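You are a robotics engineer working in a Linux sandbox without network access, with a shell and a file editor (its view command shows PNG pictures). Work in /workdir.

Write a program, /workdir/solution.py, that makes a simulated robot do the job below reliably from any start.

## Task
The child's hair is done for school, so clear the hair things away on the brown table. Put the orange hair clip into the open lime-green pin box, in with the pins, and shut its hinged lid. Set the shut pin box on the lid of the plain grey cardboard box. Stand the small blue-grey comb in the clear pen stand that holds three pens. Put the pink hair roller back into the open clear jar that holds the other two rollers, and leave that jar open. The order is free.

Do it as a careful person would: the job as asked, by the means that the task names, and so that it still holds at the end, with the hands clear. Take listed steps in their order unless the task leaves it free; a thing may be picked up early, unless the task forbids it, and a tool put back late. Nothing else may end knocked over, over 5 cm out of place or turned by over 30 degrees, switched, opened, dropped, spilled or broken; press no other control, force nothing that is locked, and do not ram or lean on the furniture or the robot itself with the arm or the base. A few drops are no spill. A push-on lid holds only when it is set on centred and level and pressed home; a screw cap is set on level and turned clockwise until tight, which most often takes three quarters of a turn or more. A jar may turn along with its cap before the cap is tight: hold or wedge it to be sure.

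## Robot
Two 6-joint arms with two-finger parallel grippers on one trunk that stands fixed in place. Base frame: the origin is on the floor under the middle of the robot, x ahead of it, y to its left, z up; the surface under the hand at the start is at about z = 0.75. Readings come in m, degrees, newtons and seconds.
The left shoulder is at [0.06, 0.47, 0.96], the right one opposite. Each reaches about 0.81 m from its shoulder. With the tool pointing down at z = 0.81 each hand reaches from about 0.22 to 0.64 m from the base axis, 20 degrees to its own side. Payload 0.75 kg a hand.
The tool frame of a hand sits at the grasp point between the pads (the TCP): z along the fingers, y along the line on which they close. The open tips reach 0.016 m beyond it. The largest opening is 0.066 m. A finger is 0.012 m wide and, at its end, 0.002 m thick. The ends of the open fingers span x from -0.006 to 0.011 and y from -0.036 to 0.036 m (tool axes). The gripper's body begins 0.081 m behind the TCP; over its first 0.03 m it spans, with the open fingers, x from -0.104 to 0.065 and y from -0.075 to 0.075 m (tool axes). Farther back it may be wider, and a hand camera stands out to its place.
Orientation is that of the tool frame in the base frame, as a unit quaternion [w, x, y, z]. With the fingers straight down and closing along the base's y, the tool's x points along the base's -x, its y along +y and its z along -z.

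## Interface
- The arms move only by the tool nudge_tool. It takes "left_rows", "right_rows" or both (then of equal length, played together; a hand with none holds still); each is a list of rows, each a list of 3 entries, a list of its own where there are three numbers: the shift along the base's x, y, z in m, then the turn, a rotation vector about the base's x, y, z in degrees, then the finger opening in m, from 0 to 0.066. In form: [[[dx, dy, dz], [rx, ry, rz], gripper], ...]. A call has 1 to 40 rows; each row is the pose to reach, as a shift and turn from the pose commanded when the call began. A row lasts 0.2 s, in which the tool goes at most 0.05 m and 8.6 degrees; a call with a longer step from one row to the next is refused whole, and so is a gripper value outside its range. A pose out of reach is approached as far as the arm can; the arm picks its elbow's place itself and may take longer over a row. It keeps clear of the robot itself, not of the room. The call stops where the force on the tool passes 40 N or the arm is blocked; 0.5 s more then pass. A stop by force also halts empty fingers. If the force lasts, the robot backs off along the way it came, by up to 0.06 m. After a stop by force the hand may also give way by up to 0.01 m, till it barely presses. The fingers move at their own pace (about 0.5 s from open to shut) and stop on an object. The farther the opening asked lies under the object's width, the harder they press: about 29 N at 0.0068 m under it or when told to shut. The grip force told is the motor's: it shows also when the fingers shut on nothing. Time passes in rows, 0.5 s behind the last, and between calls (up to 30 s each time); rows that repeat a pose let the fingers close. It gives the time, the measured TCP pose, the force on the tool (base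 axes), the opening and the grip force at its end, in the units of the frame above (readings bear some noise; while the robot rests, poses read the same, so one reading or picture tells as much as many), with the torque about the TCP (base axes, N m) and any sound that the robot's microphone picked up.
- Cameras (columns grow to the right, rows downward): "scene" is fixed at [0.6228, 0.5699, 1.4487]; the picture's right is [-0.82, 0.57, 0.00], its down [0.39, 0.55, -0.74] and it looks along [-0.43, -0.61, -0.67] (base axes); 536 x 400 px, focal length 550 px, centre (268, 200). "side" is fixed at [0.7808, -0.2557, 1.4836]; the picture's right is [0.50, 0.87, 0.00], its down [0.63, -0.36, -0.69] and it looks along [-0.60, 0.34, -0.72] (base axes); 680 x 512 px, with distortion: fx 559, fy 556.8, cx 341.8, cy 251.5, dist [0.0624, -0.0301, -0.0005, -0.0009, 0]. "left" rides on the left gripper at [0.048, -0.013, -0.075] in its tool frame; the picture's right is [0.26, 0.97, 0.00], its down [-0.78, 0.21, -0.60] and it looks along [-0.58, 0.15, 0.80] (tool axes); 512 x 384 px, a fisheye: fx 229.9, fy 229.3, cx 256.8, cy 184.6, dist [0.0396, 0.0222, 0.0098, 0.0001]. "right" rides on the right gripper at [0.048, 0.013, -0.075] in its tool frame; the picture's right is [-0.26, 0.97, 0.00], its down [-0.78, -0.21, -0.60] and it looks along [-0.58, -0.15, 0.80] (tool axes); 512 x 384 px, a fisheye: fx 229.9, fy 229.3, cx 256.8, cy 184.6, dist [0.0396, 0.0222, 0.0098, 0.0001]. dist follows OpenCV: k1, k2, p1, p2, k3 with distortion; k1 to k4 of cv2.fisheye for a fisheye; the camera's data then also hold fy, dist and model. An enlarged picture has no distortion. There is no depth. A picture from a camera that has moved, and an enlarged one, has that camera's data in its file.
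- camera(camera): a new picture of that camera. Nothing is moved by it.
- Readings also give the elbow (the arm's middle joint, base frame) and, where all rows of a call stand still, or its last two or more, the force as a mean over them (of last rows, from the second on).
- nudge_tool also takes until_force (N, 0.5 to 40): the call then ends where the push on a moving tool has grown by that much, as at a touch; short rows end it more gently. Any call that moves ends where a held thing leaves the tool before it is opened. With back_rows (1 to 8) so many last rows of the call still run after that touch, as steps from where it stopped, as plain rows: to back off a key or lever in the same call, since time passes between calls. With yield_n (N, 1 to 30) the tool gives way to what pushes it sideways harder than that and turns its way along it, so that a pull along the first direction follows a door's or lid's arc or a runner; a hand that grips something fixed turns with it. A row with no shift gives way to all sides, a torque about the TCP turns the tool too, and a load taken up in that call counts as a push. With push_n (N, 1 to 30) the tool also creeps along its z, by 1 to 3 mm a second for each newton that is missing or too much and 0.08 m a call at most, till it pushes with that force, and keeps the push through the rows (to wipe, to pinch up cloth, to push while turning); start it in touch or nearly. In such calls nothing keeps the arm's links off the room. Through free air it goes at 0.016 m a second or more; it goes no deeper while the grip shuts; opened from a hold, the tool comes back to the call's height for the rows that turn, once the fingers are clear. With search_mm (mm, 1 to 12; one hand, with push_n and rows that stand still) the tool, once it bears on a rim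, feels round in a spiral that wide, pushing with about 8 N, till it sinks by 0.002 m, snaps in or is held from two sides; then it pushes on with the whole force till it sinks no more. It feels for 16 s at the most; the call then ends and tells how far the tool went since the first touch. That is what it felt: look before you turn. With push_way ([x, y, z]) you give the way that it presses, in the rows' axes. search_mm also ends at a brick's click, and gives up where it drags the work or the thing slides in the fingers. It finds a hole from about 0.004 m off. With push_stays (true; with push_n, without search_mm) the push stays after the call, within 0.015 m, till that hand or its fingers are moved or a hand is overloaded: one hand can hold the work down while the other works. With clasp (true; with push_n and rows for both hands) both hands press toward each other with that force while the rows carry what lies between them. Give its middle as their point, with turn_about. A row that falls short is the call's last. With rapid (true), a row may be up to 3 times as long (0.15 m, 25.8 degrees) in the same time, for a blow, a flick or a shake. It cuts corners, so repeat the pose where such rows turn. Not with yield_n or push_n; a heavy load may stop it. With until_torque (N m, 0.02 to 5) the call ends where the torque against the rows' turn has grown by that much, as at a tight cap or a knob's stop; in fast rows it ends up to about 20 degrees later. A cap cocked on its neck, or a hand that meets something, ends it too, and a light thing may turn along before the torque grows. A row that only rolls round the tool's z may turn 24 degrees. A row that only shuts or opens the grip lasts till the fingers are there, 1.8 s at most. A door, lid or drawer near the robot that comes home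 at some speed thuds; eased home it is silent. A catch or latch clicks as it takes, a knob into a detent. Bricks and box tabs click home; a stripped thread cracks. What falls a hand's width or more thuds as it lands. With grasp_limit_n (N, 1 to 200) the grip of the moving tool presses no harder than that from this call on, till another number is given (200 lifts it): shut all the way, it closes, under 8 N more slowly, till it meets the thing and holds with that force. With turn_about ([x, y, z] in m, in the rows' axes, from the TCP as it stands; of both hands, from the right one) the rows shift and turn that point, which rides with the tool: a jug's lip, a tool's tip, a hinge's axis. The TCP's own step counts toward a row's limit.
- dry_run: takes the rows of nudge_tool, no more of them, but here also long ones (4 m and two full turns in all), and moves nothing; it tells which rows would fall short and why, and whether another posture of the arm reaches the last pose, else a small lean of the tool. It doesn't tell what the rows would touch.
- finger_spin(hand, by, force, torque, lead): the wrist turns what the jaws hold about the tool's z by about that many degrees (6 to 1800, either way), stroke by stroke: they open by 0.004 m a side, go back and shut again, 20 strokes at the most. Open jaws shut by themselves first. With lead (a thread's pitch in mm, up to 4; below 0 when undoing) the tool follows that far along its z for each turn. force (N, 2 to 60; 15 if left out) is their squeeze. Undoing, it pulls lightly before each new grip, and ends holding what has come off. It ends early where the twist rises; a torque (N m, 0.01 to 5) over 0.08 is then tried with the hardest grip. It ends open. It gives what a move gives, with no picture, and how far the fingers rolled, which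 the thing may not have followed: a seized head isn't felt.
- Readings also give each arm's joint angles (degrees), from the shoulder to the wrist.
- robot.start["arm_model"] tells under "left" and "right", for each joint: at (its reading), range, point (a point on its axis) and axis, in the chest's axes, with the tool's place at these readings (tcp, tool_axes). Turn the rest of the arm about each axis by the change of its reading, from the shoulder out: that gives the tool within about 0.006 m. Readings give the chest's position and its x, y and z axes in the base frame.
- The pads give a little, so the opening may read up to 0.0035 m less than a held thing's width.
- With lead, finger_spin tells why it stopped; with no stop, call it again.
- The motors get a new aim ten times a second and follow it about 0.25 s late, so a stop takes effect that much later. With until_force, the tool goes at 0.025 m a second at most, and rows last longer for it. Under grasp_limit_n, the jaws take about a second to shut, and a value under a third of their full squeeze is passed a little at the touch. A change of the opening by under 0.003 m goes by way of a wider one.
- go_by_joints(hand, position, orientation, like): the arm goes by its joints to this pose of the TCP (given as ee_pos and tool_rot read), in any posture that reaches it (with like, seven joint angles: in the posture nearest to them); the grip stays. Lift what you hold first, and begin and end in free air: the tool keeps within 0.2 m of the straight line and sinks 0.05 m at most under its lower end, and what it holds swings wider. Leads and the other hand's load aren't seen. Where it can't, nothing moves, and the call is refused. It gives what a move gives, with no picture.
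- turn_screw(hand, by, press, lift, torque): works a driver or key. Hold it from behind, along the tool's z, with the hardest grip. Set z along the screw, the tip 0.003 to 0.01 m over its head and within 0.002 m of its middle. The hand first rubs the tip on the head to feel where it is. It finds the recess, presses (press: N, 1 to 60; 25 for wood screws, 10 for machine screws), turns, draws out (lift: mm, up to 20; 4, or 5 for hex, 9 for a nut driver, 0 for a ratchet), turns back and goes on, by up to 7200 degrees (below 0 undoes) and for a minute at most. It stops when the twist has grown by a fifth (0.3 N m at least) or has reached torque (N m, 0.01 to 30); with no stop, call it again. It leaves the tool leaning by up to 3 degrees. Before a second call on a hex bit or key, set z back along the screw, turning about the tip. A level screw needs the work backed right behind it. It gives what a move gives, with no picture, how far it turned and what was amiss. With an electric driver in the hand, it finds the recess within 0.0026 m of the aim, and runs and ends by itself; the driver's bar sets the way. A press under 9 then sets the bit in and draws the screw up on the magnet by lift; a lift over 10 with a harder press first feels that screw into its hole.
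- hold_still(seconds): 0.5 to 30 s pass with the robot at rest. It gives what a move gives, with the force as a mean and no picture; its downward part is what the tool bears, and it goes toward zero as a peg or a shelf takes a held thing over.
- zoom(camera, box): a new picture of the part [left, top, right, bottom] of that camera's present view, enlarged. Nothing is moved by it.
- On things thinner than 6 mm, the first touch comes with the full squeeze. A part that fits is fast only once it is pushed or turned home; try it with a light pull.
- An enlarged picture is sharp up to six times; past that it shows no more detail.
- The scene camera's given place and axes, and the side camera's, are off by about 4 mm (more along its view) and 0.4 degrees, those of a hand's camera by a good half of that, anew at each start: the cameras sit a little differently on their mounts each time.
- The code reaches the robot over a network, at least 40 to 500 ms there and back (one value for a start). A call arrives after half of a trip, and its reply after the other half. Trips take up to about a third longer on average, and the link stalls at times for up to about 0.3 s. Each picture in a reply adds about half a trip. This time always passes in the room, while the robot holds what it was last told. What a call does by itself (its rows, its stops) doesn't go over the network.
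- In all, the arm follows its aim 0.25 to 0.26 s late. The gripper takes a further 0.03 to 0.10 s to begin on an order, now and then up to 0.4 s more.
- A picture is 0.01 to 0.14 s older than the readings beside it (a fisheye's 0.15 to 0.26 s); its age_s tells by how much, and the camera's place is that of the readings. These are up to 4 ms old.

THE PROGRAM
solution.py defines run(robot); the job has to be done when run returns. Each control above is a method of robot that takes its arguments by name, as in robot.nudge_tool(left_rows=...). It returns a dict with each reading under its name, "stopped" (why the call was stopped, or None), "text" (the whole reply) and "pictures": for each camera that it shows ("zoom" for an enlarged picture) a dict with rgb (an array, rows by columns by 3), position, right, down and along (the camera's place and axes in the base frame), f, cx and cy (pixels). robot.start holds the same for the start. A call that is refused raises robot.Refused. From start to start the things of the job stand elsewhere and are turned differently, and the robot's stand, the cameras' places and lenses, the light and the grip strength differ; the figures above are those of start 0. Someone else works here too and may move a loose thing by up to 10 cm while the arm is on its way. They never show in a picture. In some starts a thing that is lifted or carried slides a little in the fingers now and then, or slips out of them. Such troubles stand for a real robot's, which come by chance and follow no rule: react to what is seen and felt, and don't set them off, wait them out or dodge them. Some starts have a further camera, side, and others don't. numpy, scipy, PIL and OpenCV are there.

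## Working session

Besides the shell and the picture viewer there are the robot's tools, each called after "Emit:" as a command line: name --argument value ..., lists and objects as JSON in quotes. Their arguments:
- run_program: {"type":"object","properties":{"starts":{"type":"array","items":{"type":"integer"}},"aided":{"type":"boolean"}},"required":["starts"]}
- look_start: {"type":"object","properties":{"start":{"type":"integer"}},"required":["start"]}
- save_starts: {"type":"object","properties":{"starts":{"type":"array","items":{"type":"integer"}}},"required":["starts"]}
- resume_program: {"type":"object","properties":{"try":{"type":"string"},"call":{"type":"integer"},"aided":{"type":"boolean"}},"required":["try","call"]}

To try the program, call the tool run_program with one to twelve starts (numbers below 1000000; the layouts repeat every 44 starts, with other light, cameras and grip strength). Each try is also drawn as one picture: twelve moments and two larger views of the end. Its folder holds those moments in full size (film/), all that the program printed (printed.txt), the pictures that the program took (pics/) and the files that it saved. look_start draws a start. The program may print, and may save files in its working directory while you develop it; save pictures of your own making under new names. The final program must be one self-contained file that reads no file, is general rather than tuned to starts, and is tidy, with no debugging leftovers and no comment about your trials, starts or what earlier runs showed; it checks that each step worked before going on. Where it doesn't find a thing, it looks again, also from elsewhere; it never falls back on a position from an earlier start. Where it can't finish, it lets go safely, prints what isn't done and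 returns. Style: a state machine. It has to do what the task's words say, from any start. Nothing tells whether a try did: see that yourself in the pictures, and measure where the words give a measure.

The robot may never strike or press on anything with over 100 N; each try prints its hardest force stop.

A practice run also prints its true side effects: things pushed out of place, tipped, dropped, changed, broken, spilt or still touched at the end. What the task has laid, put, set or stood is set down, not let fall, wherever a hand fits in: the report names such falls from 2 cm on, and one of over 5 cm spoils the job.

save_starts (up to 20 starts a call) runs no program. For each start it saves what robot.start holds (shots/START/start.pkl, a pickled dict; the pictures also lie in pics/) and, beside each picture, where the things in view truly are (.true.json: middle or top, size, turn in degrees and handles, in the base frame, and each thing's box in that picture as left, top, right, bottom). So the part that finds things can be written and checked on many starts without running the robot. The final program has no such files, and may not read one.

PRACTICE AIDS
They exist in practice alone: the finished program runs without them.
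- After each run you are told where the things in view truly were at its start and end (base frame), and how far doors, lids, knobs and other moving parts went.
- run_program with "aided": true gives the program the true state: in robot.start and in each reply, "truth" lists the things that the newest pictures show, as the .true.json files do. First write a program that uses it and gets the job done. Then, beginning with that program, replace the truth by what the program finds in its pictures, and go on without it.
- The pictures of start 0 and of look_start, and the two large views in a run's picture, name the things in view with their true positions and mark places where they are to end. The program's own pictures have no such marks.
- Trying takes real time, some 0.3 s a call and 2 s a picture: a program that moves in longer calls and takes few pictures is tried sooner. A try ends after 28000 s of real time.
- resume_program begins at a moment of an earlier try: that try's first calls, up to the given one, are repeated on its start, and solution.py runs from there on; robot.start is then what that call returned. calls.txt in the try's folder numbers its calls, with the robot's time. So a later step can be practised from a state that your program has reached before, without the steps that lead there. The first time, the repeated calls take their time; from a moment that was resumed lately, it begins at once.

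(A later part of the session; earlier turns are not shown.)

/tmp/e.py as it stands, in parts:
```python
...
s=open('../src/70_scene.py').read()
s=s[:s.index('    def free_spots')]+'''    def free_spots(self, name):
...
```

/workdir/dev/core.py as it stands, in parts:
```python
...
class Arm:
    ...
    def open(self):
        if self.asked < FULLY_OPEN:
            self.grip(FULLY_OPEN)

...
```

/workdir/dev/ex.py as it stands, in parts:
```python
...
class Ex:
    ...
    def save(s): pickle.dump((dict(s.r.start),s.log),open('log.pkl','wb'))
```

Emit:
run_program --starts '[1034,1035,1036,1037,1038,1039,1040,1041,1042,1043]'

```text
start 1034: the program ran to its end; ended at 377 s after 199 calls; force stops 0; side effects: none; picture: runs/073_start1034/film.png
truly, at the start (base frame, m): orange hair clip middle [0.233, -0.108, 0.751], turned 90.0 degrees; pin box middle [0.375, -0.13, 0.76], turned -155.0 degrees; pin box lid middle [0.392, -0.165, 0.799], turned to 101.1 degrees (shut 0.0, open 115.0); gift box lid middle [0.54, 0.04, 0.811], turned -90.0 degrees; fine comb middle [0.251, 0.2, 0.751], turned -90.0 degrees; pen stand middle [0.42, 0.23, 0.788], turned -90.0 degrees; hair roller middle [0.257, -0.018, 0.78], turned 84.0 degrees; roller jar middle [0.4, 0.1, 0.794], turned -90.0 degrees; pen middle [0.413, 0.203, 0.811], turned -91.0 degrees; hair roller middle [0.392, 0.113, 0.784], turned -145.0 degrees; hair pin middle [0.381, -0.142, 0.755], turned -150.0 degrees; pen middle [0.413, 0.236, 0.812], turned -87.0 degrees; orange hair clip jaw middle [0.233, -0.105, 0.758], turned to -0.0 degrees (shut 0.0, open 26.0); hair pin middle [0.375, -0.129, 0.755], turned -155.0 degrees; hair pin middle [0.369, -0.116, 0.755], turned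 -160.0 degrees; hair roller middle [0.416, 0.1, 0.784], turned -145.0 degrees
truly, at the end (base frame, m): orange hair clip middle [0.542, 0.038, 0.82], turned -147.0 degrees; pin box middle [0.538, 0.04, 0.823], turned -151.0 degrees; pin box lid middle [0.538, 0.041, 0.837], turned to -0.0 degrees (shut 0.0, open 115.0); gift box lid middle [0.54, 0.04, 0.811], turned -90.0 degrees; fine comb middle [0.405, 0.225, 0.801], turned -89.0 degrees; pen stand middle [0.42, 0.23, 0.788], turned -90.0 degrees; hair roller middle [0.392, 0.09, 0.784], turned 129.0 degrees; roller jar middle [0.399, 0.1, 0.794], turned -90.0 degrees; pen middle [0.414, 0.236, 0.813], turned -86.0 degrees; pen middle [0.43, 0.242, 0.808], turned -89.0 degrees; folded notice middle [0.524, 0.443, 0.765], its own corners [[0.44, 0.408, 0.75], [0.46, 0.392, 0.807], [0.561, 0.516, 0.807], [0.541, 0.533, 0.75]], 53% lying open; pen middle [0.413, 0.203, 0.811], turned -92.0 degrees; hair piece middle [0.51, -0.325, 0.753], its own corners [[0.491, -0.185, 0.753], [0.471, -0.425, 0.753], [0.543, -0.465, 0.753], [0.529, -0.185, 0.753]], 100% lying open; hairbrush middle [0.598, -0.358, 0.77], turned -90.0 degrees; charging plug middle [0.524, 0.245, 0.753], turned 141.0 degrees; phone middle [0.596, 0.352, 0.754], turned 141.0 degrees
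truly, parts that move: pin box lid turns from 0 (shut) to 115 (open) degrees: 101.1 at the start, -0 to 101.1 on the way, -0 at the end; orange hair clip jaw turns from 0 (shut) to 26 (open) degrees: -0 at the start, -0 to -0 on the way, -0 at the end; section clip jaw turns from 0 (shut) to 26 (open) degrees: -0 at the start, -0 to -0 on the way, -0 at the end

start 1035: the program ran to its end; ended at 452 s after 245 calls; force stops 0; side effects: none; picture: runs/073_start1035/film.png
truly, at the start (base frame, m): orange hair clip middle [0.3, -0.037, 0.751], turned 48.0 degrees; pin box middle [0.465, -0.047, 0.76], turned -115.0 degrees; pin box lid middle [0.5, -0.064, 0.799], turned to 101.1 degrees (shut 0.0, open 115.0); gift box lid middle [0.59, 0.19, 0.811], turned -90.0 degrees; fine comb middle [0.301, 0.35, 0.751], turned -90.0 degrees; pen stand middle [0.47, 0.38, 0.788], turned -90.0 degrees; hair roller middle [0.329, 0.125, 0.78], turned 103.0 degrees; roller jar middle [0.45, 0.25, 0.794], turned -90.0 degrees; orange hair clip jaw middle [0.302, -0.035, 0.758], turned to -0.0 degrees (shut 0.0, open 26.0); hair pin middle [0.451, -0.041, 0.755], turned -120.0 degrees; hair pin middle [0.464, -0.047, 0.755], turned -115.0 degrees; hair pin middle [0.477, -0.053, 0.755], turned -110.0 degrees; pen middle [0.463, 0.353, 0.811], turned -91.0 degrees; pen middle [0.463, 0.386, 0.812], turned -87.0 degrees; hair roller middle [0.443, 0.263, 0.784], turned -145.0 degrees; pen middle [0.48, 0.392, 0.808], turned -89.0 degrees
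truly, at the end (base frame, m): orange hair clip middle [0.594, 0.186, 0.82], turned 41.0 degrees; pin box middle [0.592, 0.189, 0.823], turned -91.0 degrees; pin box lid middle [0.592, 0.189, 0.837], turned to -0.0 degrees (shut 0.0, open 115.0); gift box lid middle [0.59, 0.19, 0.811], turned -90.0 degrees; fine comb middle [0.455, 0.373, 0.801], turned 91.0 degrees; pen stand middle [0.47, 0.38, 0.788], turned -90.0 degrees; hair roller middle [0.446, 0.236, 0.784], turned 149.0 degrees; roller jar middle [0.45, 0.249, 0.794], turned -89.0 degrees; pen middle [0.464, 0.386, 0.813], turned -85.0 degrees; pen middle [0.463, 0.353, 0.811], turned -86.0 degrees; pen middle [0.48, 0.392, 0.808], turned -89.0 degrees; hair roller middle [0.443, 0.263, 0.784], turned -144.0 degrees; hair roller middle [0.466, 0.249, 0.784], turned -144.0 degrees; charging plug middle [0.574, 0.395, 0.753], turned 141.0 degrees; folded notice middle [0.574, 0.593, 0.765], its own corners [[0.49, 0.558, 0.75], [0.51, 0.542, 0.807], [0.611, 0.666, 0.807], [0.591, 0.683, 0.75]], 53% lying open; phone middle [0.646, 0.502, 0.754], turned 141.0 degrees
truly, parts that move: pin box lid turns from 0 (shut) to 115 (open) degrees: 101.1 at the start, -0 to 101.1 on the way, -0 at the end; orange hair clip jaw turns from 0 (shut) to 26 (open) degrees: -0 at the start, -0 to -0 on the way, -0 at the end; section clip jaw turns from 0 (shut) to 26 (open) degrees: -0 at the start, -0 to -0 on the way, -0 at the end

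start 1036: the program ran to its end; ended at 526 s after 273 calls; force stops 0; side effects: none; picture: runs/073_start1036/film.png
truly, at the start (base frame, m): orange hair clip middle [0.656, -0.175, 0.751], turned -142.0 degrees; pin box middle [0.606, -0.109, 0.76], turned 168.0 degrees; pin box lid middle [0.598, -0.148, 0.799], turned to 101.1 degrees (shut 0.0, open 115.0); gift box lid middle [0.636, 0.128, 0.811], turned -45.0 degrees; fine comb middle [0.319, 0.036, 0.751], turned -45.0 degrees; pen stand middle [0.417, 0.177, 0.788], turned -45.0 degrees; hair roller middle [0.449, -0.148, 0.78], turned 110.0 degrees; roller jar middle [0.495, 0.071, 0.794], turned -45.0 degrees; pen middle [0.408, 0.176, 0.812], turned -42.0 degrees; pen middle [0.431, 0.153, 0.811], turned -46.0 degrees; pen middle [0.416, 0.193, 0.808], turned -44.0 degrees; hair roller middle [0.48, 0.075, 0.784], turned -99.0 degrees; hair roller middle [0.506, 0.082, 0.784], turned -99.0 degrees; charging plug middle [0.48, 0.261, 0.753], turned -174.0 degrees; hair pin middle [0.603, -0.122, 0.755], turned 173.0 degrees; hair pin middle [0.606, -0.108, 0.755], turned 168.0 degrees
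truly, at the end (base frame, m): orange hair clip middle [0.642, 0.12, 0.819], turned -177.0 degrees; pin box middle [0.641, 0.124, 0.823], turned -180.0 degrees; pin box lid middle [0.641, 0.124, 0.837], turned to -0.0 degrees (shut 0.0, open 115.0); gift box lid middle [0.637, 0.127, 0.811], turned -45.0 degrees; fine comb middle [0.412, 0.161, 0.801], turned -45.0 degrees; pen stand middle [0.417, 0.177, 0.788], turned -45.0 degrees; hair roller middle [0.499, 0.057, 0.784], turned 112.0 degrees; roller jar middle [0.496, 0.069, 0.794], turned -44.0 degrees; folded notice middle [0.339, 0.401, 0.765], its own corners [[0.305, 0.317, 0.75], [0.331, 0.32, 0.807], [0.314, 0.479, 0.807], [0.288, 0.476, 0.75]], 53% lying open; phone middle [0.455, 0.388, 0.754], turned -174.0 degrees; pen middle [0.416, 0.193, 0.808], turned -44.0 degrees; pen middle [0.409, 0.177, 0.813], turned -41.0 degrees; charging plug middle [0.48, 0.261, 0.753], turned -174.0 degrees; pen middle [0.431, 0.153, 0.812], turned -46.0 degrees
truly, parts that move: pin box lid turns from 0 (shut) to 115 (open) degrees: 101.1 at the start, -0 to 101.1 on the way, -0 at the end; orange hair clip jaw turns from 0 (shut) to 26 (open) degrees: -0 at the start, -0 to -0 on the way, -0 at the end; right wardrobe door turns from 0 (shut) to 88 (open) degrees: 0 at the start, 0 to 0 on the way, 0 at the end

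start 1037: the program ran to its end; ended at 454 s after 229 calls; force stops 0; side effects: none; picture: runs/073_start1037/film.png
truly, at the start (base frame, m): orange hair clip middle [0.617, -0.232, 0.751], turned 83.0 degrees; pin box middle [0.552, -0.139, 0.76], turned 26.0 degrees; pin box lid middle [0.534, -0.103, 0.799], turned to 101.1 degrees (shut 0.0, open 115.0); gift box lid middle [0.636, 0.127, 0.811], turned -45.0 degrees; fine comb middle [0.319, 0.036, 0.751], turned -45.0 degrees; pen stand middle [0.417, 0.177, 0.788], turned -45.0 degrees; hair roller middle [0.45, -0.018, 0.78], turned 105.0 degrees; roller jar middle [0.495, 0.071, 0.794], turned -45.0 degrees; pen middle [0.408, 0.176, 0.812], turned -42.0 degrees; pen middle [0.431, 0.153, 0.811], turned -46.0 degrees; pen middle [0.416, 0.192, 0.808], turned -44.0 degrees; hair roller middle [0.48, 0.075, 0.784], turned -100.0 degrees; hair roller middle [0.506, 0.081, 0.784], turned -100.0 degrees; hair pin middle [0.546, -0.127, 0.755], turned 31.0 degrees; hair pin middle [0.552, -0.139, 0.755], turned 26.0 degrees; orange hair clip jaw middle [0.617, -0.229, 0.758], turned to -0.0 degrees (shut 0.0, open 26.0)
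truly, at the end (base frame, m): orange hair clip middle [0.642, 0.124, 0.82], turned 46.0 degrees; pin box middle [0.642, 0.126, 0.823], turned 0.0 degrees; pin box lid middle [0.642, 0.125, 0.837], turned to -0.0 degrees (shut 0.0, open 115.0); gift box lid middle [0.637, 0.127, 0.811], turned -45.0 degrees; fine comb middle [0.41, 0.162, 0.801], turned -44.0 degrees; pen stand middle [0.417, 0.177, 0.788], turned -45.0 degrees; hair roller middle [0.497, 0.058, 0.784], turned 121.0 degrees; roller jar middle [0.494, 0.071, 0.794], turned -44.0 degrees; folded notice middle [0.339, 0.401, 0.765], its own corners [[0.305, 0.317, 0.75], [0.331, 0.32, 0.807], [0.314, 0.479, 0.807], [0.288, 0.476, 0.75]], 53% lying open; phone middle [0.455, 0.388, 0.754], turned -174.0 degrees; pen middle [0.416, 0.192, 0.808], turned -44.0 degrees; pen middle [0.409, 0.177, 0.813], turned -41.0 degrees; charging plug middle [0.48, 0.261, 0.753], turned -174.0 degrees; pen middle [0.431, 0.153, 0.812], turned -47.0 degrees
truly, parts that move: pin box lid turns from 0 (shut) to 115 (open) degrees: 101.1 at the start, -0 to 101.1 on the way, -0 at the end; orange hair clip jaw turns from 0 (shut) to 26 (open) degrees: -0 at the start, -0 to -0 on the way, -0 at the end; right wardrobe door turns from 0 (shut) to 88 (open) degrees: 0 at the start, 0 to 0 on the way, 0 at the end

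start 1038: the program ran to its end; ended at 483 s after 254 calls; force stops 0; side effects: pen stand tipped; pen white was pushed out of place; pen red was pushed out of place; grey box was pushed out of place; pen grey was pushed out of place; pen stand was pushed out of place; picture: runs/073_start1038/film.png
truly, at the start (base frame, m): orange hair clip middle [0.539, -0.113, 0.751], turned 132.0 degrees; pin box middle [0.574, -0.046, 0.76], turned 78.0 degrees; pin box lid middle [0.535, -0.038, 0.799], turned to 101.1 degrees (shut 0.0, open 115.0); gift box lid middle [0.636, 0.128, 0.811], turned -45.0 degrees; fine comb middle [0.319, 0.036, 0.751], turned -45.0 degrees; pen stand middle [0.417, 0.177, 0.788], turned -45.0 degrees; hair roller middle [0.515, 0.0, 0.78], turned -5.0 degrees; roller jar middle [0.495, 0.071, 0.794], turned -45.0 degrees; pen middle [0.408, 0.176, 0.812], turned -42.0 degrees; pen middle [0.431, 0.153, 0.811], turned -46.0 degrees; pen middle [0.416, 0.193, 0.808], turned -44.0 degrees; hair roller middle [0.48, 0.075, 0.784], turned -99.0 degrees; hair roller middle [0.506, 0.082, 0.784], turned -99.0 degrees; charging plug middle [0.48, 0.261, 0.753], turned -174.0 degrees; orange hair clip jaw middle [0.537, -0.111, 0.758], turned to -0.0 degrees (shut 0.0, open 26.0); hair pin middle [0.561, -0.043, 0.755], turned 83.0 degrees
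truly, at the end (base frame, m): orange hair clip middle [0.679, 0.101, 0.82], turned 36.0 degrees; pin box middle [0.68, 0.1, 0.823], turned -16.0 degrees; pin box lid middle [0.68, 0.1, 0.837], turned to -0.0 degrees (shut 0.0, open 115.0); gift box lid middle [0.68, 0.102, 0.811], turned -13.0 degrees; fine comb middle [0.415, 0.404, 0.76], turned -52.0 degrees; pen stand middle [0.592, 0.043, 0.787], turned -162.0 degrees; hair roller middle [0.497, 0.059, 0.784], turned -7.0 degrees; roller jar middle [0.496, 0.07, 0.794], turned -46.0 degrees; folded notice middle [0.337, 0.401, 0.765], its own corners [[0.302, 0.318, 0.75], [0.325, 0.32, 0.805], [0.314, 0.479, 0.807], [0.288, 0.477, 0.75]], 53% lying open; phone middle [0.455, 0.388, 0.754], turned -174.0 degrees
truly, parts that move: pin box lid turns from 0 (shut) to 115 (open) degrees: 101.1 at the start, 0 to 101.1 on the way, -0 at the end; orange hair clip jaw turns from 0 (shut) to 26 (open) degrees: -0 at the start, -0 to -0 on the way, -0 at the end; right wardrobe door turns from 0 (shut) to 88 (open) degrees: 0 at the start, 0 to 0 on the way, 0 at the end; radio tuning knob turns from 0 (shut) to 270 (open) degrees: 0 at the start, 0 to 0 on the way, 0 at the end

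start 1039: the program ran to its end; ended at 484 s after 246 calls; force stops 0; side effects: none; picture: runs/073_start1039/film.png
truly, at the start (base frame, m): orange hair clip middle [0.532, -0.163, 0.751], turned 131.0 degrees; pin box middle [0.515, -0.047, 0.76], turned 59.0 degrees; pin box lid middle [0.481, -0.027, 0.799], turned to 101.1 degrees (shut 0.0, open 115.0); gift box lid middle [0.601, 0.163, 0.811], turned -45.0 degrees; fine comb middle [0.284, 0.071, 0.751], turned -45.0 degrees; pen stand middle [0.382, 0.212, 0.788], turned -45.0 degrees; hair roller middle [0.445, 0.009, 0.78], turned 104.0 degrees; roller jar middle [0.46, 0.106, 0.794], turned -45.0 degrees; pen middle [0.373, 0.211, 0.812], turned -42.0 degrees; pen middle [0.396, 0.188, 0.811], turned -46.0 degrees; hair pin middle [0.503, -0.04, 0.755], turned 64.0 degrees; hair pin middle [0.515, -0.048, 0.755], turned 59.0 degrees; pen middle [0.381, 0.228, 0.808], turned -44.0 degrees; orange hair clip jaw middle [0.53, -0.161, 0.758], turned to -0.0 degrees (shut 0.0, open 26.0); hair pin middle [0.527, -0.055, 0.755], turned 54.0 degrees; hair roller middle [0.445, 0.11, 0.784], turned -100.0 degrees
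truly, at the end (base frame, m): orange hair clip middle [0.607, 0.164, 0.82], turned 40.0 degrees; pin box middle [0.604, 0.162, 0.823], turned 15.0 degrees; pin box lid middle [0.604, 0.162, 0.837], turned to -0.0 degrees (shut 0.0, open 115.0); gift box lid middle [0.601, 0.163, 0.811], turned -45.0 degrees; fine comb middle [0.374, 0.198, 0.801], turned -43.0 degrees; pen stand middle [0.382, 0.212, 0.788], turned -45.0 degrees; hair roller middle [0.461, 0.094, 0.784], turned 103.0 degrees; roller jar middle [0.457, 0.108, 0.794], turned -43.0 degrees; folded notice middle [0.304, 0.436, 0.765], its own corners [[0.27, 0.352, 0.75], [0.295, 0.355, 0.807], [0.279, 0.514, 0.807], [0.253, 0.511, 0.75]], 53% lying open; phone middle [0.419, 0.423, 0.754], turned -174.0 degrees; pen middle [0.381, 0.228, 0.808], turned -44.0 degrees; pen middle [0.373, 0.212, 0.813], turned -40.0 degrees; charging plug middle [0.445, 0.296, 0.753], turned -174.0 degrees; pen middle [0.396, 0.189, 0.812], turned -45.0 degrees
truly, parts that move: pin box lid turns from 0 (shut) to 115 (open) degrees: 101.1 at the start, 0 to 101.1 on the way, -0 at the end; orange hair clip jaw turns from 0 (shut) to 26 (open) degrees: -0 at the start, -0 to -0 on the way, -0 at the end; radio tuning knob turns from 0 (shut) to 270 (open) degrees: 0 at the start, 0 to 0 on the way, 0 at the end

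start 1040: the program ran to its end; ended at 736 s after 390 calls; force stops 0; side effects: pin box tipped; picture: runs/073_start1040/film.png
truly, at the start (base frame, m): orange hair clip middle [0.534, -0.105, 0.751], turned 51.0 degrees; pin box middle [0.425, -0.047, 0.76], turned -164.0 degrees; pin box lid middle [0.436, -0.085, 0.799], turned to 101.1 degrees (shut 0.0, open 115.0); gift box lid middle [0.566, 0.128, 0.811], turned -45.0 degrees; fine comb middle [0.248, 0.036, 0.751], turned -45.0 degrees; pen stand middle [0.346, 0.177, 0.788], turned -45.0 degrees; hair roller middle [0.51, -0.143, 0.78], turned -39.0 degrees; roller jar middle [0.424, 0.071, 0.794], turned -45.0 degrees; pen middle [0.337, 0.176, 0.812], turned -42.0 degrees; pen middle [0.36, 0.153, 0.811], turned -46.0 degrees; pen middle [0.345, 0.193, 0.808], turned -44.0 degrees; hair pin middle [0.429, -0.06, 0.755], turned -159.0 degrees; hair pin middle [0.425, -0.046, 0.755], turned -164.0 degrees; hair pin middle [0.421, -0.033, 0.755], turned -169.0 degrees; orange hair clip jaw middle [0.536, -0.103, 0.758], turned to -0.0 degrees (shut 0.0, open 26.0); hair roller middle [0.409, 0.075, 0.784], turned -99.0 degrees
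truly, at the end (base frame, m): orange hair clip middle [0.557, 0.127, 0.827], turned -75.0 degrees; pin box middle [0.576, 0.13, 0.83], turned 105.0 degrees; pin box lid middle [0.575, 0.13, 0.817], turned to -0.0 degrees (shut 0.0, open 115.0); gift box lid middle [0.566, 0.127, 0.811], turned -45.0 degrees; fine comb middle [0.34, 0.162, 0.801], turned -46.0 degrees; pen stand middle [0.346, 0.177, 0.788], turned -45.0 degrees; hair roller middle [0.43, 0.057, 0.784], turned 38.0 degrees; roller jar middle [0.425, 0.07, 0.794], turned -45.0 degrees; folded notice middle [0.269, 0.401, 0.765], its own corners [[0.234, 0.317, 0.75], [0.26, 0.32, 0.807], [0.243, 0.479, 0.807], [0.218, 0.476, 0.75]], 53% lying open; phone middle [0.384, 0.388, 0.754], turned -174.0 degrees; pen middle [0.345, 0.193, 0.808], turned -44.0 degrees; charging plug middle [0.409, 0.261, 0.753], turned -174.0 degrees; pen middle [0.338, 0.177, 0.813], turned -41.0 degrees; pen middle [0.361, 0.153, 0.812], turned -51.0 degrees; radio tuning knob middle [0.627, 0.407, 0.777], turned to 0.0 degrees (shut 0.0, open 270.0); trinket box lid middle [0.692, 0.5, 0.904], turned to -0.0 degrees (shut 0.0, open 105.0)
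truly, parts that move: pin box lid turns from 0 (shut) to 115 (open) degrees: 101.1 at the start, -0 to 101.1 on the way, -0 at the end; orange hair clip jaw turns from 0 (shut) to 26 (open) degrees: -0 at the start, -0 to -0 on the way, -0 at the end; radio tuning knob turns from 0 (shut) to 270 (open) degrees: 0 at the start, 0 to 0 on the way, 0 at the end; trinket box lid turns from 0 (shut) to 105 (open) degrees: -0 at the start, -0 to -0 on the way, -0 at the end; card wallet flap turns from 0 (shut) to 170 (open) degrees: -0 at the start, -0 to -0 on the way, -0 at the end
Trouble: the left arm stopped: stopped in row 14 (left hand): the held thing left the tool; the commanded pose is now the measured one

start 1041: the program ran to its end; ended at 468 s after 207 calls; force stops 0; side effects: none; picture: runs/073_start1041/film.png
truly, at the start (base frame, m): orange hair clip middle [0.481, -0.134, 0.751], turned -78.0 degrees; pin box middle [0.441, -0.073, 0.76], turned -27.0 degrees; pin box lid middle [0.459, -0.038, 0.799], turned to 101.1 degrees (shut 0.0, open 115.0); gift box lid middle [0.601, 0.163, 0.811], turned -45.0 degrees; fine comb middle [0.284, 0.071, 0.751], turned -45.0 degrees; pen stand middle [0.382, 0.212, 0.788], turned -45.0 degrees; hair roller middle [0.496, 0.021, 0.78], turned 55.0 degrees; roller jar middle [0.46, 0.106, 0.794], turned -45.0 degrees; pen middle [0.396, 0.188, 0.811], turned -46.0 degrees; pen middle [0.373, 0.211, 0.812], turned -42.0 degrees; pen middle [0.381, 0.228, 0.808], turned -44.0 degrees; hair roller middle [0.445, 0.11, 0.784], turned -100.0 degrees; hair roller middle [0.471, 0.117, 0.784], turned -100.0 degrees; hair pin middle [0.435, -0.086, 0.755], turned -32.0 degrees; hair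 pin middle [0.441, -0.074, 0.755], turned -27.0 degrees; hair pin middle [0.448, -0.061, 0.755], turned -22.0 degrees
truly, at the end (base frame, m): orange hair clip middle [0.604, 0.159, 0.82], turned -34.0 degrees; pin box middle [0.605, 0.161, 0.823], turned 14.0 degrees; pin box lid middle [0.605, 0.16, 0.837], turned to -0.0 degrees (shut 0.0, open 115.0); gift box lid middle [0.602, 0.163, 0.811], turned -45.0 degrees; fine comb middle [0.379, 0.193, 0.801], turned -44.0 degrees; pen stand middle [0.382, 0.212, 0.788], turned -45.0 degrees; hair roller middle [0.464, 0.093, 0.784], turned 54.0 degrees; roller jar middle [0.459, 0.106, 0.794], turned -45.0 degrees; folded notice middle [0.304, 0.436, 0.765], its own corners [[0.27, 0.352, 0.75], [0.295, 0.355, 0.807], [0.279, 0.514, 0.807], [0.253, 0.511, 0.75]], 53% lying open; phone middle [0.419, 0.423, 0.754], turned -174.0 degrees; pen middle [0.381, 0.228, 0.808], turned -44.0 degrees; pen middle [0.373, 0.212, 0.813], turned -40.0 degrees; charging plug middle [0.445, 0.296, 0.753], turned -174.0 degrees; pen middle [0.397, 0.189, 0.812], turned -46.0 degrees
truly, parts that move: pin box lid turns from 0 (shut) to 115 (open) degrees: 101.1 at the start, 0 to 101.1 on the way, -0 at the end; orange hair clip jaw turns from 0 (shut) to 26 (open) degrees: -0 at the start, -0 to -0 on the way, -0 at the end; radio tuning knob turns from 0 (shut) to 270 (open) degrees: 0 at the start, 0 to 0 on the way, 0 at the end

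start 1042: the program ran to its end; ended at 565 s after 281 calls; force stops 0; side effects: none; picture: runs/073_start1042/film.png
truly, at the start (base frame, m): orange hair clip middle [0.514, -0.185, 0.751], turned -101.0 degrees; pin box middle [0.578, -0.092, 0.76], turned 131.0 degrees; pin box lid middle [0.548, -0.117, 0.799], turned to 101.1 degrees (shut 0.0, open 115.0); gift box lid middle [0.566, 0.127, 0.811], turned -45.0 degrees; fine comb middle [0.248, 0.036, 0.751], turned -45.0 degrees; pen stand middle [0.346, 0.177, 0.788], turned -45.0 degrees; hair roller middle [0.521, -0.06, 0.78], turned -30.0 degrees; roller jar middle [0.424, 0.071, 0.794], turned -45.0 degrees; pen middle [0.337, 0.176, 0.812], turned -42.0 degrees; pen middle [0.36, 0.153, 0.811], turned -46.0 degrees; pen middle [0.345, 0.192, 0.808], turned -44.0 degrees; hair roller middle [0.409, 0.075, 0.784], turned -100.0 degrees; hair roller middle [0.435, 0.081, 0.784], turned -100.0 degrees; charging plug middle [0.409, 0.261, 0.753], turned -174.0 degrees; orange hair clip jaw middle [0.514, -0.187, 0.758], turned to -0.0 degrees (shut 0.0, open 26.0); folded notice middle [0.269, 0.401, 0.765], its own corners [[0.234, 0.317, 0.75], [0.26, 0.32, 0.807], [0.244, 0.479, 0.807], [0.218, 0.476, 0.75]], 53% lying open
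truly, at the end (base frame, m): orange hair clip middle [0.567, 0.129, 0.82], turned -14.0 degrees; pin box middle [0.567, 0.129, 0.823], turned -148.0 degrees; pin box lid middle [0.567, 0.129, 0.837], turned to -0.0 degrees (shut 0.0, open 115.0); gift box lid middle [0.566, 0.127, 0.811], turned -45.0 degrees; fine comb middle [0.339, 0.163, 0.801], turned -44.0 degrees; pen stand middle [0.346, 0.177, 0.788], turned -45.0 degrees; hair roller middle [0.429, 0.057, 0.784], turned -15.0 degrees; roller jar middle [0.426, 0.07, 0.794], turned -45.0 degrees; folded notice middle [0.269, 0.401, 0.765], its own corners [[0.234, 0.317, 0.75], [0.26, 0.32, 0.807], [0.244, 0.479, 0.807], [0.218, 0.476, 0.75]], 53% lying open; phone middle [0.384, 0.388, 0.754], turned -174.0 degrees; pen middle [0.345, 0.192, 0.808], turned -44.0 degrees; charging plug middle [0.409, 0.261, 0.753], turned -174.0 degrees; pen middle [0.338, 0.177, 0.813], turned -40.0 degrees; pen middle [0.36, 0.153, 0.811], turned -46.0 degrees; radio tuning knob middle [0.627, 0.407, 0.777], turned to 0.0 degrees (shut 0.0, open 270.0); trinket box lid middle [0.692, 0.5, 0.904], turned to -0.0 degrees (shut 0.0, open 105.0)
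truly, parts that move: pin box lid turns from 0 (shut) to 115 (open) degrees: 101.1 at the start, 0 to 105.5 on the way, -0 at the end; orange hair clip jaw turns from 0 (shut) to 26 (open) degrees: -0 at the start, -0 to -0 on the way, -0 at the end; trinket box lid turns from 0 (shut) to 105 (open) degrees: -0 at the start, -0 to -0 on the way, -0 at the end; radio tuning knob turns from 0 (shut) to 270 (open) degrees: 0 at the start, 0 to 0 on the way, 0 at the end; card wallet flap turns from 0 (shut) to 170 (open) degrees: -0 at the start, -0 to -0 on the way, -0 at the end; sticker booklet cover turns from 0 (shut) to 180 (open) degrees: -0 at the start, -0 to -0 on the way, -0 at the end

start 1043: the program ran to its end; ended at 437 s after 230 calls; force stops 0; side effects: none; picture: runs/073_start1043/film.png
truly, at the start (base frame, m): orange hair clip middle [0.569, -0.183, 0.751], turned -113.0 degrees; pin box middle [0.51, -0.067, 0.76], turned 68.0 degrees; pin box lid middle [0.474, -0.052, 0.799], turned to 101.1 degrees (shut 0.0, open 115.0); gift box lid middle [0.601, 0.163, 0.811], turned -45.0 degrees; fine comb middle [0.284, 0.071, 0.751], turned -45.0 degrees; pen stand middle [0.382, 0.212, 0.788], turned -45.0 degrees; hair roller middle [0.41, 0.017, 0.78], turned 160.0 degrees; roller jar middle [0.46, 0.106, 0.794], turned -45.0 degrees; pen middle [0.373, 0.211, 0.812], turned -42.0 degrees; pen middle [0.396, 0.188, 0.811], turned -46.0 degrees; pen middle [0.381, 0.228, 0.808], turned -44.0 degrees; hair roller middle [0.445, 0.11, 0.784], turned -100.0 degrees; hair roller middle [0.471, 0.117, 0.784], turned -100.0 degrees; charging plug middle [0.445, 0.296, 0.753], turned -174.0 degrees; gift box middle [0.601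, 0.163, 0.779], turned -45.0 degrees; phone middle [0.419, 0.423, 0.754], turned -174.0 degrees
truly, at the end (base frame, m): orange hair clip middle [0.607, 0.161, 0.82], turned -29.0 degrees; pin box middle [0.607, 0.161, 0.823], turned 122.0 degrees; pin box lid middle [0.607, 0.161, 0.837], turned to -0.0 degrees (shut 0.0, open 115.0); gift box lid middle [0.601, 0.163, 0.811], turned -45.0 degrees; fine comb middle [0.374, 0.198, 0.801], turned -43.0 degrees; pen stand middle [0.382, 0.212, 0.788], turned -45.0 degrees; hair roller middle [0.463, 0.095, 0.784], turned 175.0 degrees; roller jar middle [0.46, 0.106, 0.794], turned -44.0 degrees; folded notice middle [0.304, 0.436, 0.765], its own corners [[0.27, 0.352, 0.75], [0.295, 0.355, 0.807], [0.279, 0.514, 0.807], [0.253, 0.511, 0.75]], 53% lying open; phone middle [0.419, 0.423, 0.754], turned -174.0 degrees; pen middle [0.381, 0.228, 0.808], turned -44.0 degrees; pen middle [0.373, 0.212, 0.813], turned -39.0 degrees; charging plug middle [0.445, 0.296, 0.753], turned -174.0 degrees; pen middle [0.396, 0.188, 0.811], turned -46.0 degrees; radio tuning knob middle [0.662, 0.443, 0.777], turned to 0.0 degrees (shut 0.0, open 270.0)
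truly, parts that move: pin box lid turns from 0 (shut) to 115 (open) degrees: 101.1 at the start, 0 to 101.1 on the way, -0 at the end; orange hair clip jaw turns from 0 (shut) to 26 (open) degrees: -0 at the start, -0 to -0 on the way, -0 at the end; radio tuning knob turns from 0 (shut) to 270 (open) degrees: 0 at the start, 0 to 0 on the way, 0 at the end
```

View /workdir/runs/073_start1038/film.png

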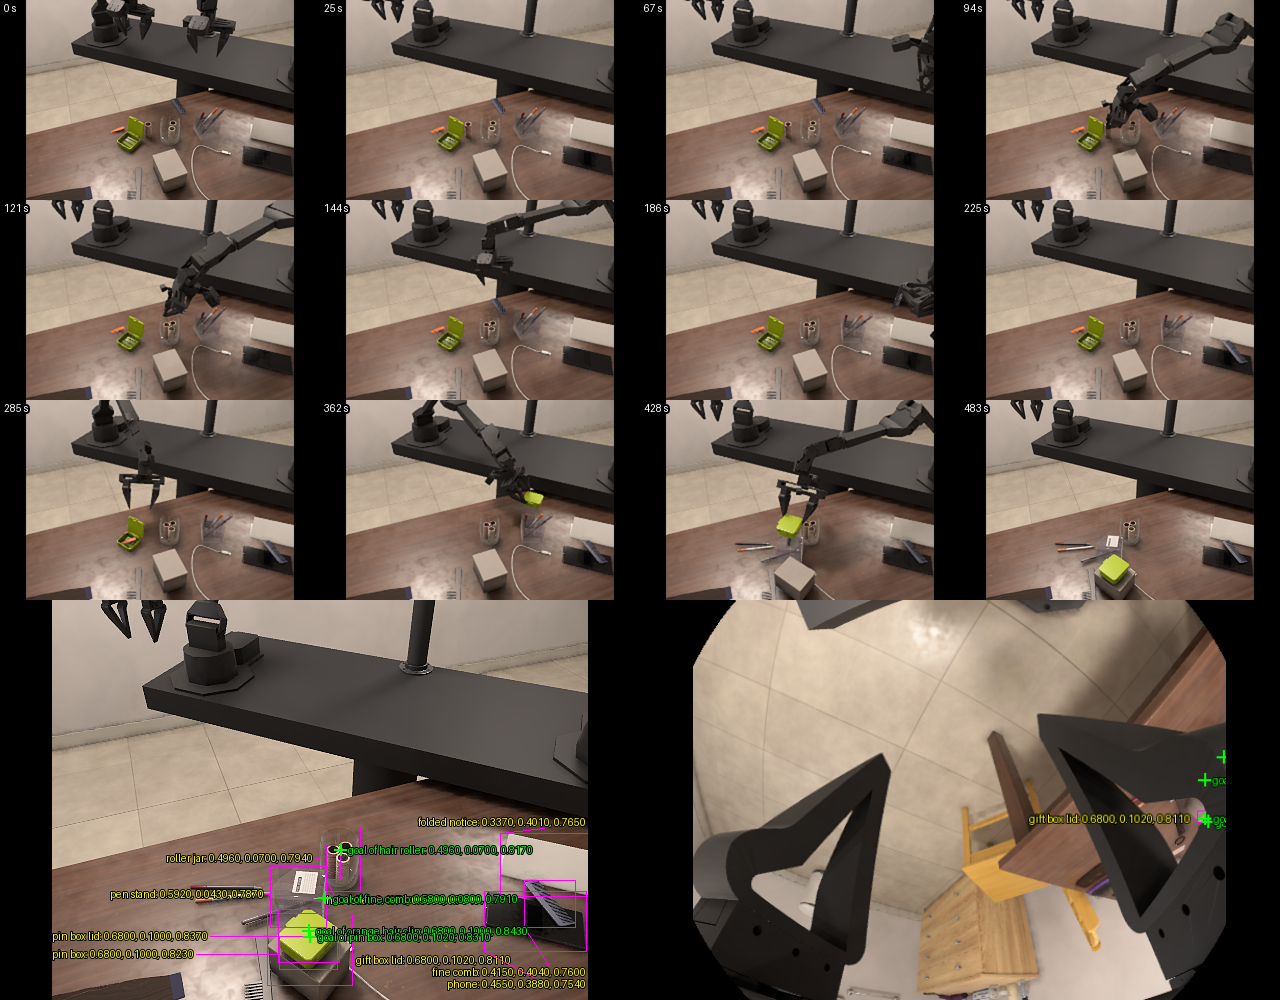

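```bash
cd /workdir/runs; mkdir -p /workdir/keep/1038 /workdir/keep/1040; cp -r 073_start1038/* /workdir/keep/1038/; cp -r 073_start1040/* /workdir/keep/1040/; ls 073_start1038/pics | grep png | sed 's/.png//' | tr '\n' ' '; echo; grep camera 073_start1038/calls.txt | awk '{printf "%s@%s ",$1,$2}'
```

```text
000_left 000_right 000_scene 000_side 004_scene 006_right 009_right 011_right 014_right 016_left 019_left 021_left 024_left 027_left 031_left 035_left 040_left 047_left 049_left 053_left 074_left 078_left 083_left 087_left 098_left 100_left 104_left 106_left 109_left 112_left 115_left 130_left 133_left 138_right 142_right 153_right 155_right 159_right 174_right 177_right 180_right 195_right 198_right 201_right 206_right 213_right 215_right 219_right 235_left 238_left 241_left 246_left 252_left 254_left 257_left 260_left 261_scene 264_left 266_left 269_left 272_left 286_left 290_left 
3@7.4 5@11.6 7@16.6 9@19.9 11@25.2 13@29.7 15@34.7 17@37.9 19@43.3 21@66.7 24@74.7 27@82.2 31@87.5 37@95.6 39@98.2 42@103.5 59@128.8 62@137.0 66@145.8 70@150.7 79@164.0 81@166.1 84@175.8 86@178.6 89@183.4 91@186.2 94@191.3 107@211.3 110@219.4 114@231.0 118@237.0 128@247.3 130@249.3 133@253.5 147@271.6 150@279.3 152@285.2 165@324.3 168@332.3 171@338.7 175@343.0 182@350.7 184@353.1 187@363.0 202@386.3 205@394.8 208@401.9 212@406.2 218@412.7 220@415.1 223@424.9 225@428.1 226@428.6 229@435.2 231@442.3 234@450.7 236@452.1 250@470.5 253@478.6 
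```

```bash
cd /workdir/dev; cat cal1.py; python3 - <<'E'
from PIL import Image, ImageDraw
import glob,os
fs=['/workdir/keep/1038/pics/%s.png'%n for n in('004_scene','016_left','019_left','021_left','024_left','027_left','031_left','130_left')]
W=Image.new('RGB',(4*400,2*300))
for i,f in enumerate(fs):
    im=Image.open(f).convert('RGB').resize((400,300)); ImageDraw.Draw(im).text((4,4),os.path.basename(f),fill=(255,255,0)); W.paste(im,(400*(i%4),300*(i//4)))
W.save('/workdir/v/s1038.png')
E
```

```text
# replays the first survey of a log, optionally with the pictures of another try of the same start
import sys,os,pickle,json,glob,cv2,numpy as np
from PIL import Image
np.set_printoptions(precision=1,suppress=True,linewidth=200)
def module():
    src=''.join(open(f).read()+'\n' for f in sorted(glob.glob(os.environ.get('SRC','/workdir/src')+'/*.py')))
    G={'__name__':'sol'}; exec(compile(src,'sol','exec'),G); return G
def unpack(r):
    r=dict(r); r['pictures']={c:{**p,'rgb':cv2.imdecode(p['rgb'],1)} for c,p in r['pictures'].items()}; return r
def picfile(f):
    p=json.load(open(f[:-4]+'.json')); p['rgb']=np.array(Image.open(f).convert('RGB')); return p
class Done(Exception): pass
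class Fake:
    Refused=type('Refused',(Exception,),{})
    def __init__(s,log,pics=None):
        L=[l for l in pickle.load(open(log,'rb')) if l[0]!='note']
        s.start=unpack(L[0][2]); s.L=L[1:]; s.n=0
        s.pics=None
        if pics:
            fs=sorted(glob.glob(pics+'/*.png'))
            for f in fs:
                if '/000_' in f: s.start['pictures'][f.split('_')[-1][:-4]]=picfile(f)
            s.pics=[picfile(f) for f in fs if '/000_' not in f]
    def nudge_tool(s,**k):
        if s.L[s.n][0]=='nudge_tool': s.n+=1
        r=s.L[s.n-1][2]; return r
    def camera(s,camera):
        while s.L[s.n][0]!='camera': s.n+=1
        r=unpack(s.L[s.n][2]); s.n+=1
        if s.pics is not None: r['pictures']={camera:s.pics.pop(0)}
        return r
def calibrated(G,robot,verbose=False):
    job=G['Job'](robot); RAD=G['RAD']; out={}
    TM=G['TableMap']; al=TM.__dict__['_align']; M=[]
    def _align(s,*a): r=al(s,*a); M.append(r[2]); return r
    TM._align=_align
    look=job.look
    def _look():
        v=look()
        if verbose: print(' look',job.arm.name,v.located,np.round(M,2).tolist(),'off',job.arm.errors[:6]/RAD,job.arm.errors[6:9]*1e3)
        out.setdefault('match',[]).append(max(M)); M.clear(); return v
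    job.look=_look
    cal=job.calibrate
    def _cal(overview,tours):
        views=[overview,*[v for t in tours.values() for v in t]]; before=[v.pose for v in views]
        out['views']=views; out['tours']=tours; out['before']=before; out['table']=job.scene.table
        cal(overview,tours)
        out['moves']=np.array([b.step_to(v.pose) for b,v in zip(before,views)])
        if verbose:
            for m in out['moves']: print('  moved',m[:3]*1e3,m[3:]/RAD)
            for a in job.arms: print('  ',a.name,a.errors[:6]/RAD,a.errors[6:9]*1e3,a.errors[9:12]/RAD,a.errors[12:15]*1e3,a.errors[15:]/RAD)
        raise Done
    job.calibrate=_cal
    try: job.survey()
    except Done: pass
    finally: TM._align=al
    return job,out
if __name__=='__main__':
    G=module()
    for pics in (None,'/workdir/keep/222_pics'):
        print(pics); calibrated(G,Fake('/workdir/runs/065_start222/log.pkl',pics),True)
```

View /workdir/v/s1038.png

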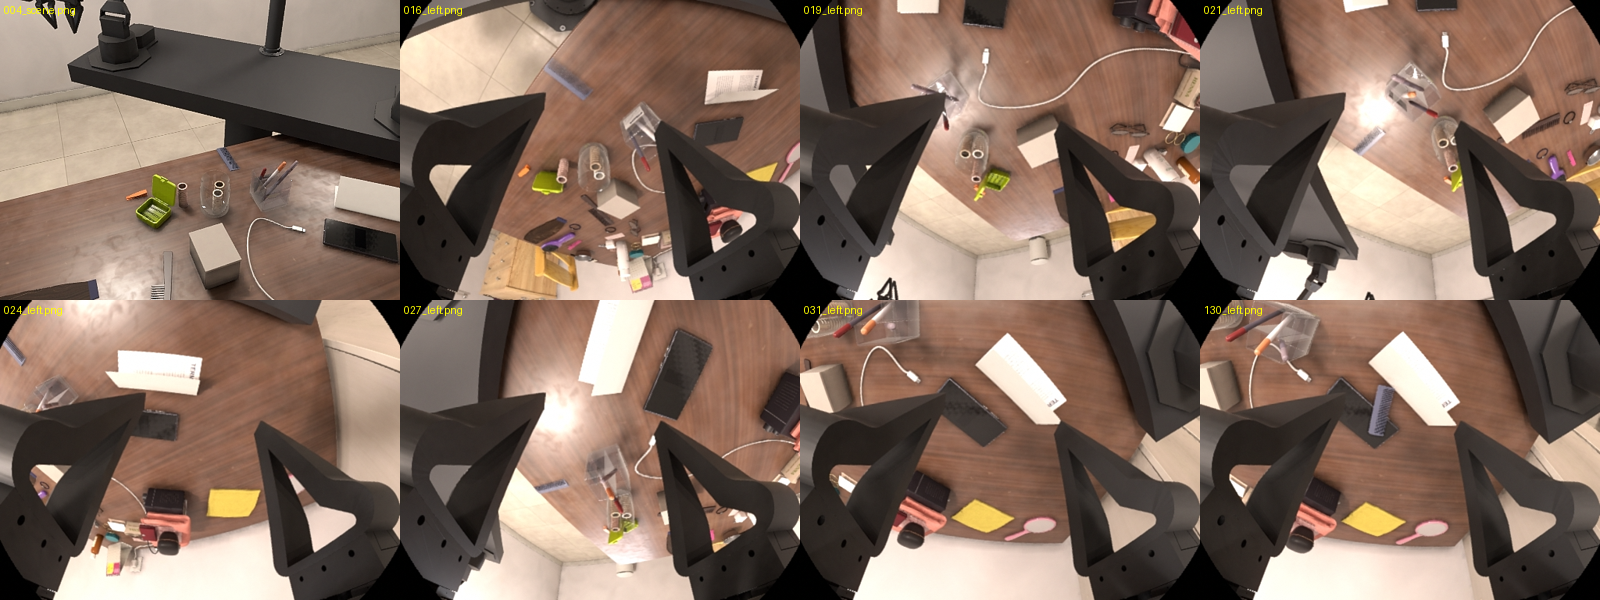

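```bash
cd /workdir; ls dev | tr '\n' ' '; echo; ls runs/*/log.pkl | wc -l; ls runs/*/log.pkl | sed 's/runs\///; s/_start.*//' | sort | uniq -c | awk '{printf "%s:%s ",$2,$1}'; echo; du -sh runs keep shots; df -h /workdir | tail -1; cat dev/rec.py; cat dev/cal9.py | head -30; cat keep/1038/pics/016_left.json
```

```text
__pycache__ a1.py a2.py a3.py b1.py ba.py boxg.py build.py c1.py cal1.py cal2.py cal3.py cal4.py cal5.py cal6.py cal7.py cal8.py cal9.py calls.py cam.py cb.py cc.py cm.py core.py cu.py cv.py dims.py dims2.py e1.py e2.py e3.py e4.py e5.py ed.py ends.py ex.py f1.py f2.py fin.py fr.py fr2.py fr3.py fr4.py fs.py fs2.py fz.py g1.py g2.py g3.py jr.py k1.py k2.py k3.py k4.py k5.py k6.py k7.py kin.py lg.py loc.py low.py lowv.py m1.py mc.py mc2.py mem.py need.py p1.py p2.py pc.py pins.py pins2.py prof.py q.py qs.py rec.py rel.py reloc.py rep.py replay.py s1.py s10.py s11.py s12.py s13.py s2.py s3.py s4.py s5.py s6.py s7.py s8.py s9.py sb.py sl.py slips.py stopv.py t1.py t10.py t11.py t12.py t2.py t3.py t4.py t5.py t6.py t7.py t8.py t9.py tt.py util.py v1.py v2.py v3.py vw.py x_bad.py x_body.py x_close.py x_collect.py x_drop.py x_lid.py x_one.py x_res.py x_servo.py x_servo2.py x_trace.py x_track.py z.py 
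225
006:1 007:1 010:1 011:1 012:1 014:1 015:7 016:1 017:1 018:1 019:1 020:1 021:1 022:1 023:4 025:8 026:1 027:1 028:1 029:1 030:1 031:8 032:8 033:8 034:8 035:8 036:4 037:3 038:4 039:7 040:1 041:1 042:8 043:8 044:8 045:8 046:8 047:1 048:1 049:1 050:8 052:8 053:8 054:8 055:1 056:1 057:1 058:6 059:1 060:8 061:4 062:8 063:8 065:1 068:2 069:12 
16G	runs
52M	keep
239M	shots
/dev/vda        252G   18G   65G  22% /
# development only: records every call, keeps prints out of the tool's reply
import pickle as _pk, time as _time, traceback as _tb, builtins as _bi
_OUT=open('out.txt','w')
def print(*a,**k): _bi.print(*a,**k,file=_OUT); _OUT.flush()
np.set_printoptions(suppress=True,precision=1,linewidth=200)
LOG=[]
def _pack(r):
    r=dict(r); r['pictures']={c:{**p,'rgb':cv2.imencode('.png',p['rgb'])[1]} for c,p in (r.get('pictures') or {}).items()}
    return r
class Rec:
    def __init__(s,robot): s._r=robot; s.start=robot.start; s.Refused=robot.Refused; s.n=0; s.truth=robot.start.get('truth'); LOG.append(('start',{},_pack(robot.start)))
    seen={}
    def watch(s,T):
        job=JOB and JOB[0]; busy={'roller':'hair roller','comb':'fine comb','clip':'orange hair clip','pin box':'pin box'}.get(job.name if job and job.held else None)
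        for t in T:
            n,c=t['name'],np.array(t['centre'])*1e3
            if n in('pin box lid','orange hair clip jaw','hair pin','pen') or n==busy or (busy=='pin box' and 'clip' in n): s.seen.pop(n,None); continue
            if n=='hair roller':
                if t['foot_top_z'][0]>0.752 and t['tilt']<45: continue
            if n in s.seen and sum(u['name']==n for u in T)<(4 if n=='hair roller' else 2):
                c0,t0,k=s.seen[n]
                if 2.5<norm(c-c0)<(110 if n in('fine comb','orange hair clip','pin box','hair roller','roller jar','pen stand','gift box lid') else 30) or abs(t.get('tilt',0)-t0.get('tilt',0))>8: print('   >> #%d-%d'%(k,s.n),n,c-c0,'yaw',t0.get('yaw'),t.get('yaw'),'tilt',t.get('tilt'))
                elif norm(c-c0)<=2.5: c=c0
            s.seen[n]=(c,t,s.n)
    def __getattr__(s,name):
        def call(**k):
            r=getattr(s._r,name)(**k); s.n+=1; LOG.append((name,k,_pack(r))); s.truth=r.get('truth') or s.truth
            if r.get('stopped'): print('   !! stopped',s.n,r['stopped'][:75],'e%.0f'%r['left_joint angles' if 'left_rows' in k else 'right_joint angles'][3])
            s.watch(r.get('truth') or [])
            for key in r:
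                if 'sound' in key or 'hear' in key: print('   ~~',s.n,key,r[key])
                if 'out of reach' in key: print('   !! short',s.n,r[key])
            return r
        return call
def note(tag,**k): LOG.append(('note',tag,copy.deepcopy(k)))
_inner=run
def run(robot):
    t0=_time.time()
    try: _inner(Rec(robot))
    except BaseException: print(_tb.format_exc()); _bi.print('CRASH',_tb.format_exc().splitlines()[-1])
    finally:
        print('real %.0f s, cpu %.0f s, calls %d'%(_time.time()-t0,_time.process_time(),sum(l[0]!='note' for l in LOG)))
        _pk.dump(LOG,open('log.pkl','wb'))
from cal1 import *
G=module(); globals().update({k:v for k,v in G.items() if not k.startswith('__')})
import time
ST=[]; solve=np.linalg.solve
def spy(H,b):
    x=solve(H,b)
    if len(H)>6: ST.append('%.1f'%(np.abs(x.reshape(-1,6)[:,:3]).max()*1e3))
    return x
np.linalg.solve=spy
R={}
for d in sys.argv[2:]:
    ST.clear(); t=time.process_time(); job,out=calibrated(G,Fake(d+'/log.pkl'))
    z=[(np.abs(a.errors-a.first_guess[0])/np.sqrt(np.diag(a.first_guess[1]))) for a in job.arms]
    R[d]=[(v.pose.p,v.pose.R) for v in out['views']]
    print(d[-3:],len(out['views']),'%.0fs'%(time.process_time()-t),'min match %.2f'%min(out['match']),'z',*['%.1f(%d)'%(x.max(),x.argmax()) for x in z],'|',*ST,flush=True)
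pickle.dump(R,open(sys.argv[1],'wb'))
{"position": [0.2308, 0.0764, 1.0815], "right": [-0.0028, 0.9999, 0.0146], "down": [0.8068, -0.0064, 0.5908], "along": [0.5908, 0.0134, -0.8067], "f": 229.9, "cx": 256.8, "cy": 184.6, "fy": 229.3, "dist": [0.0396, 0.0222, 0.0098, 0.0001], "model": "fisheye", "age_s": 0.203}
```

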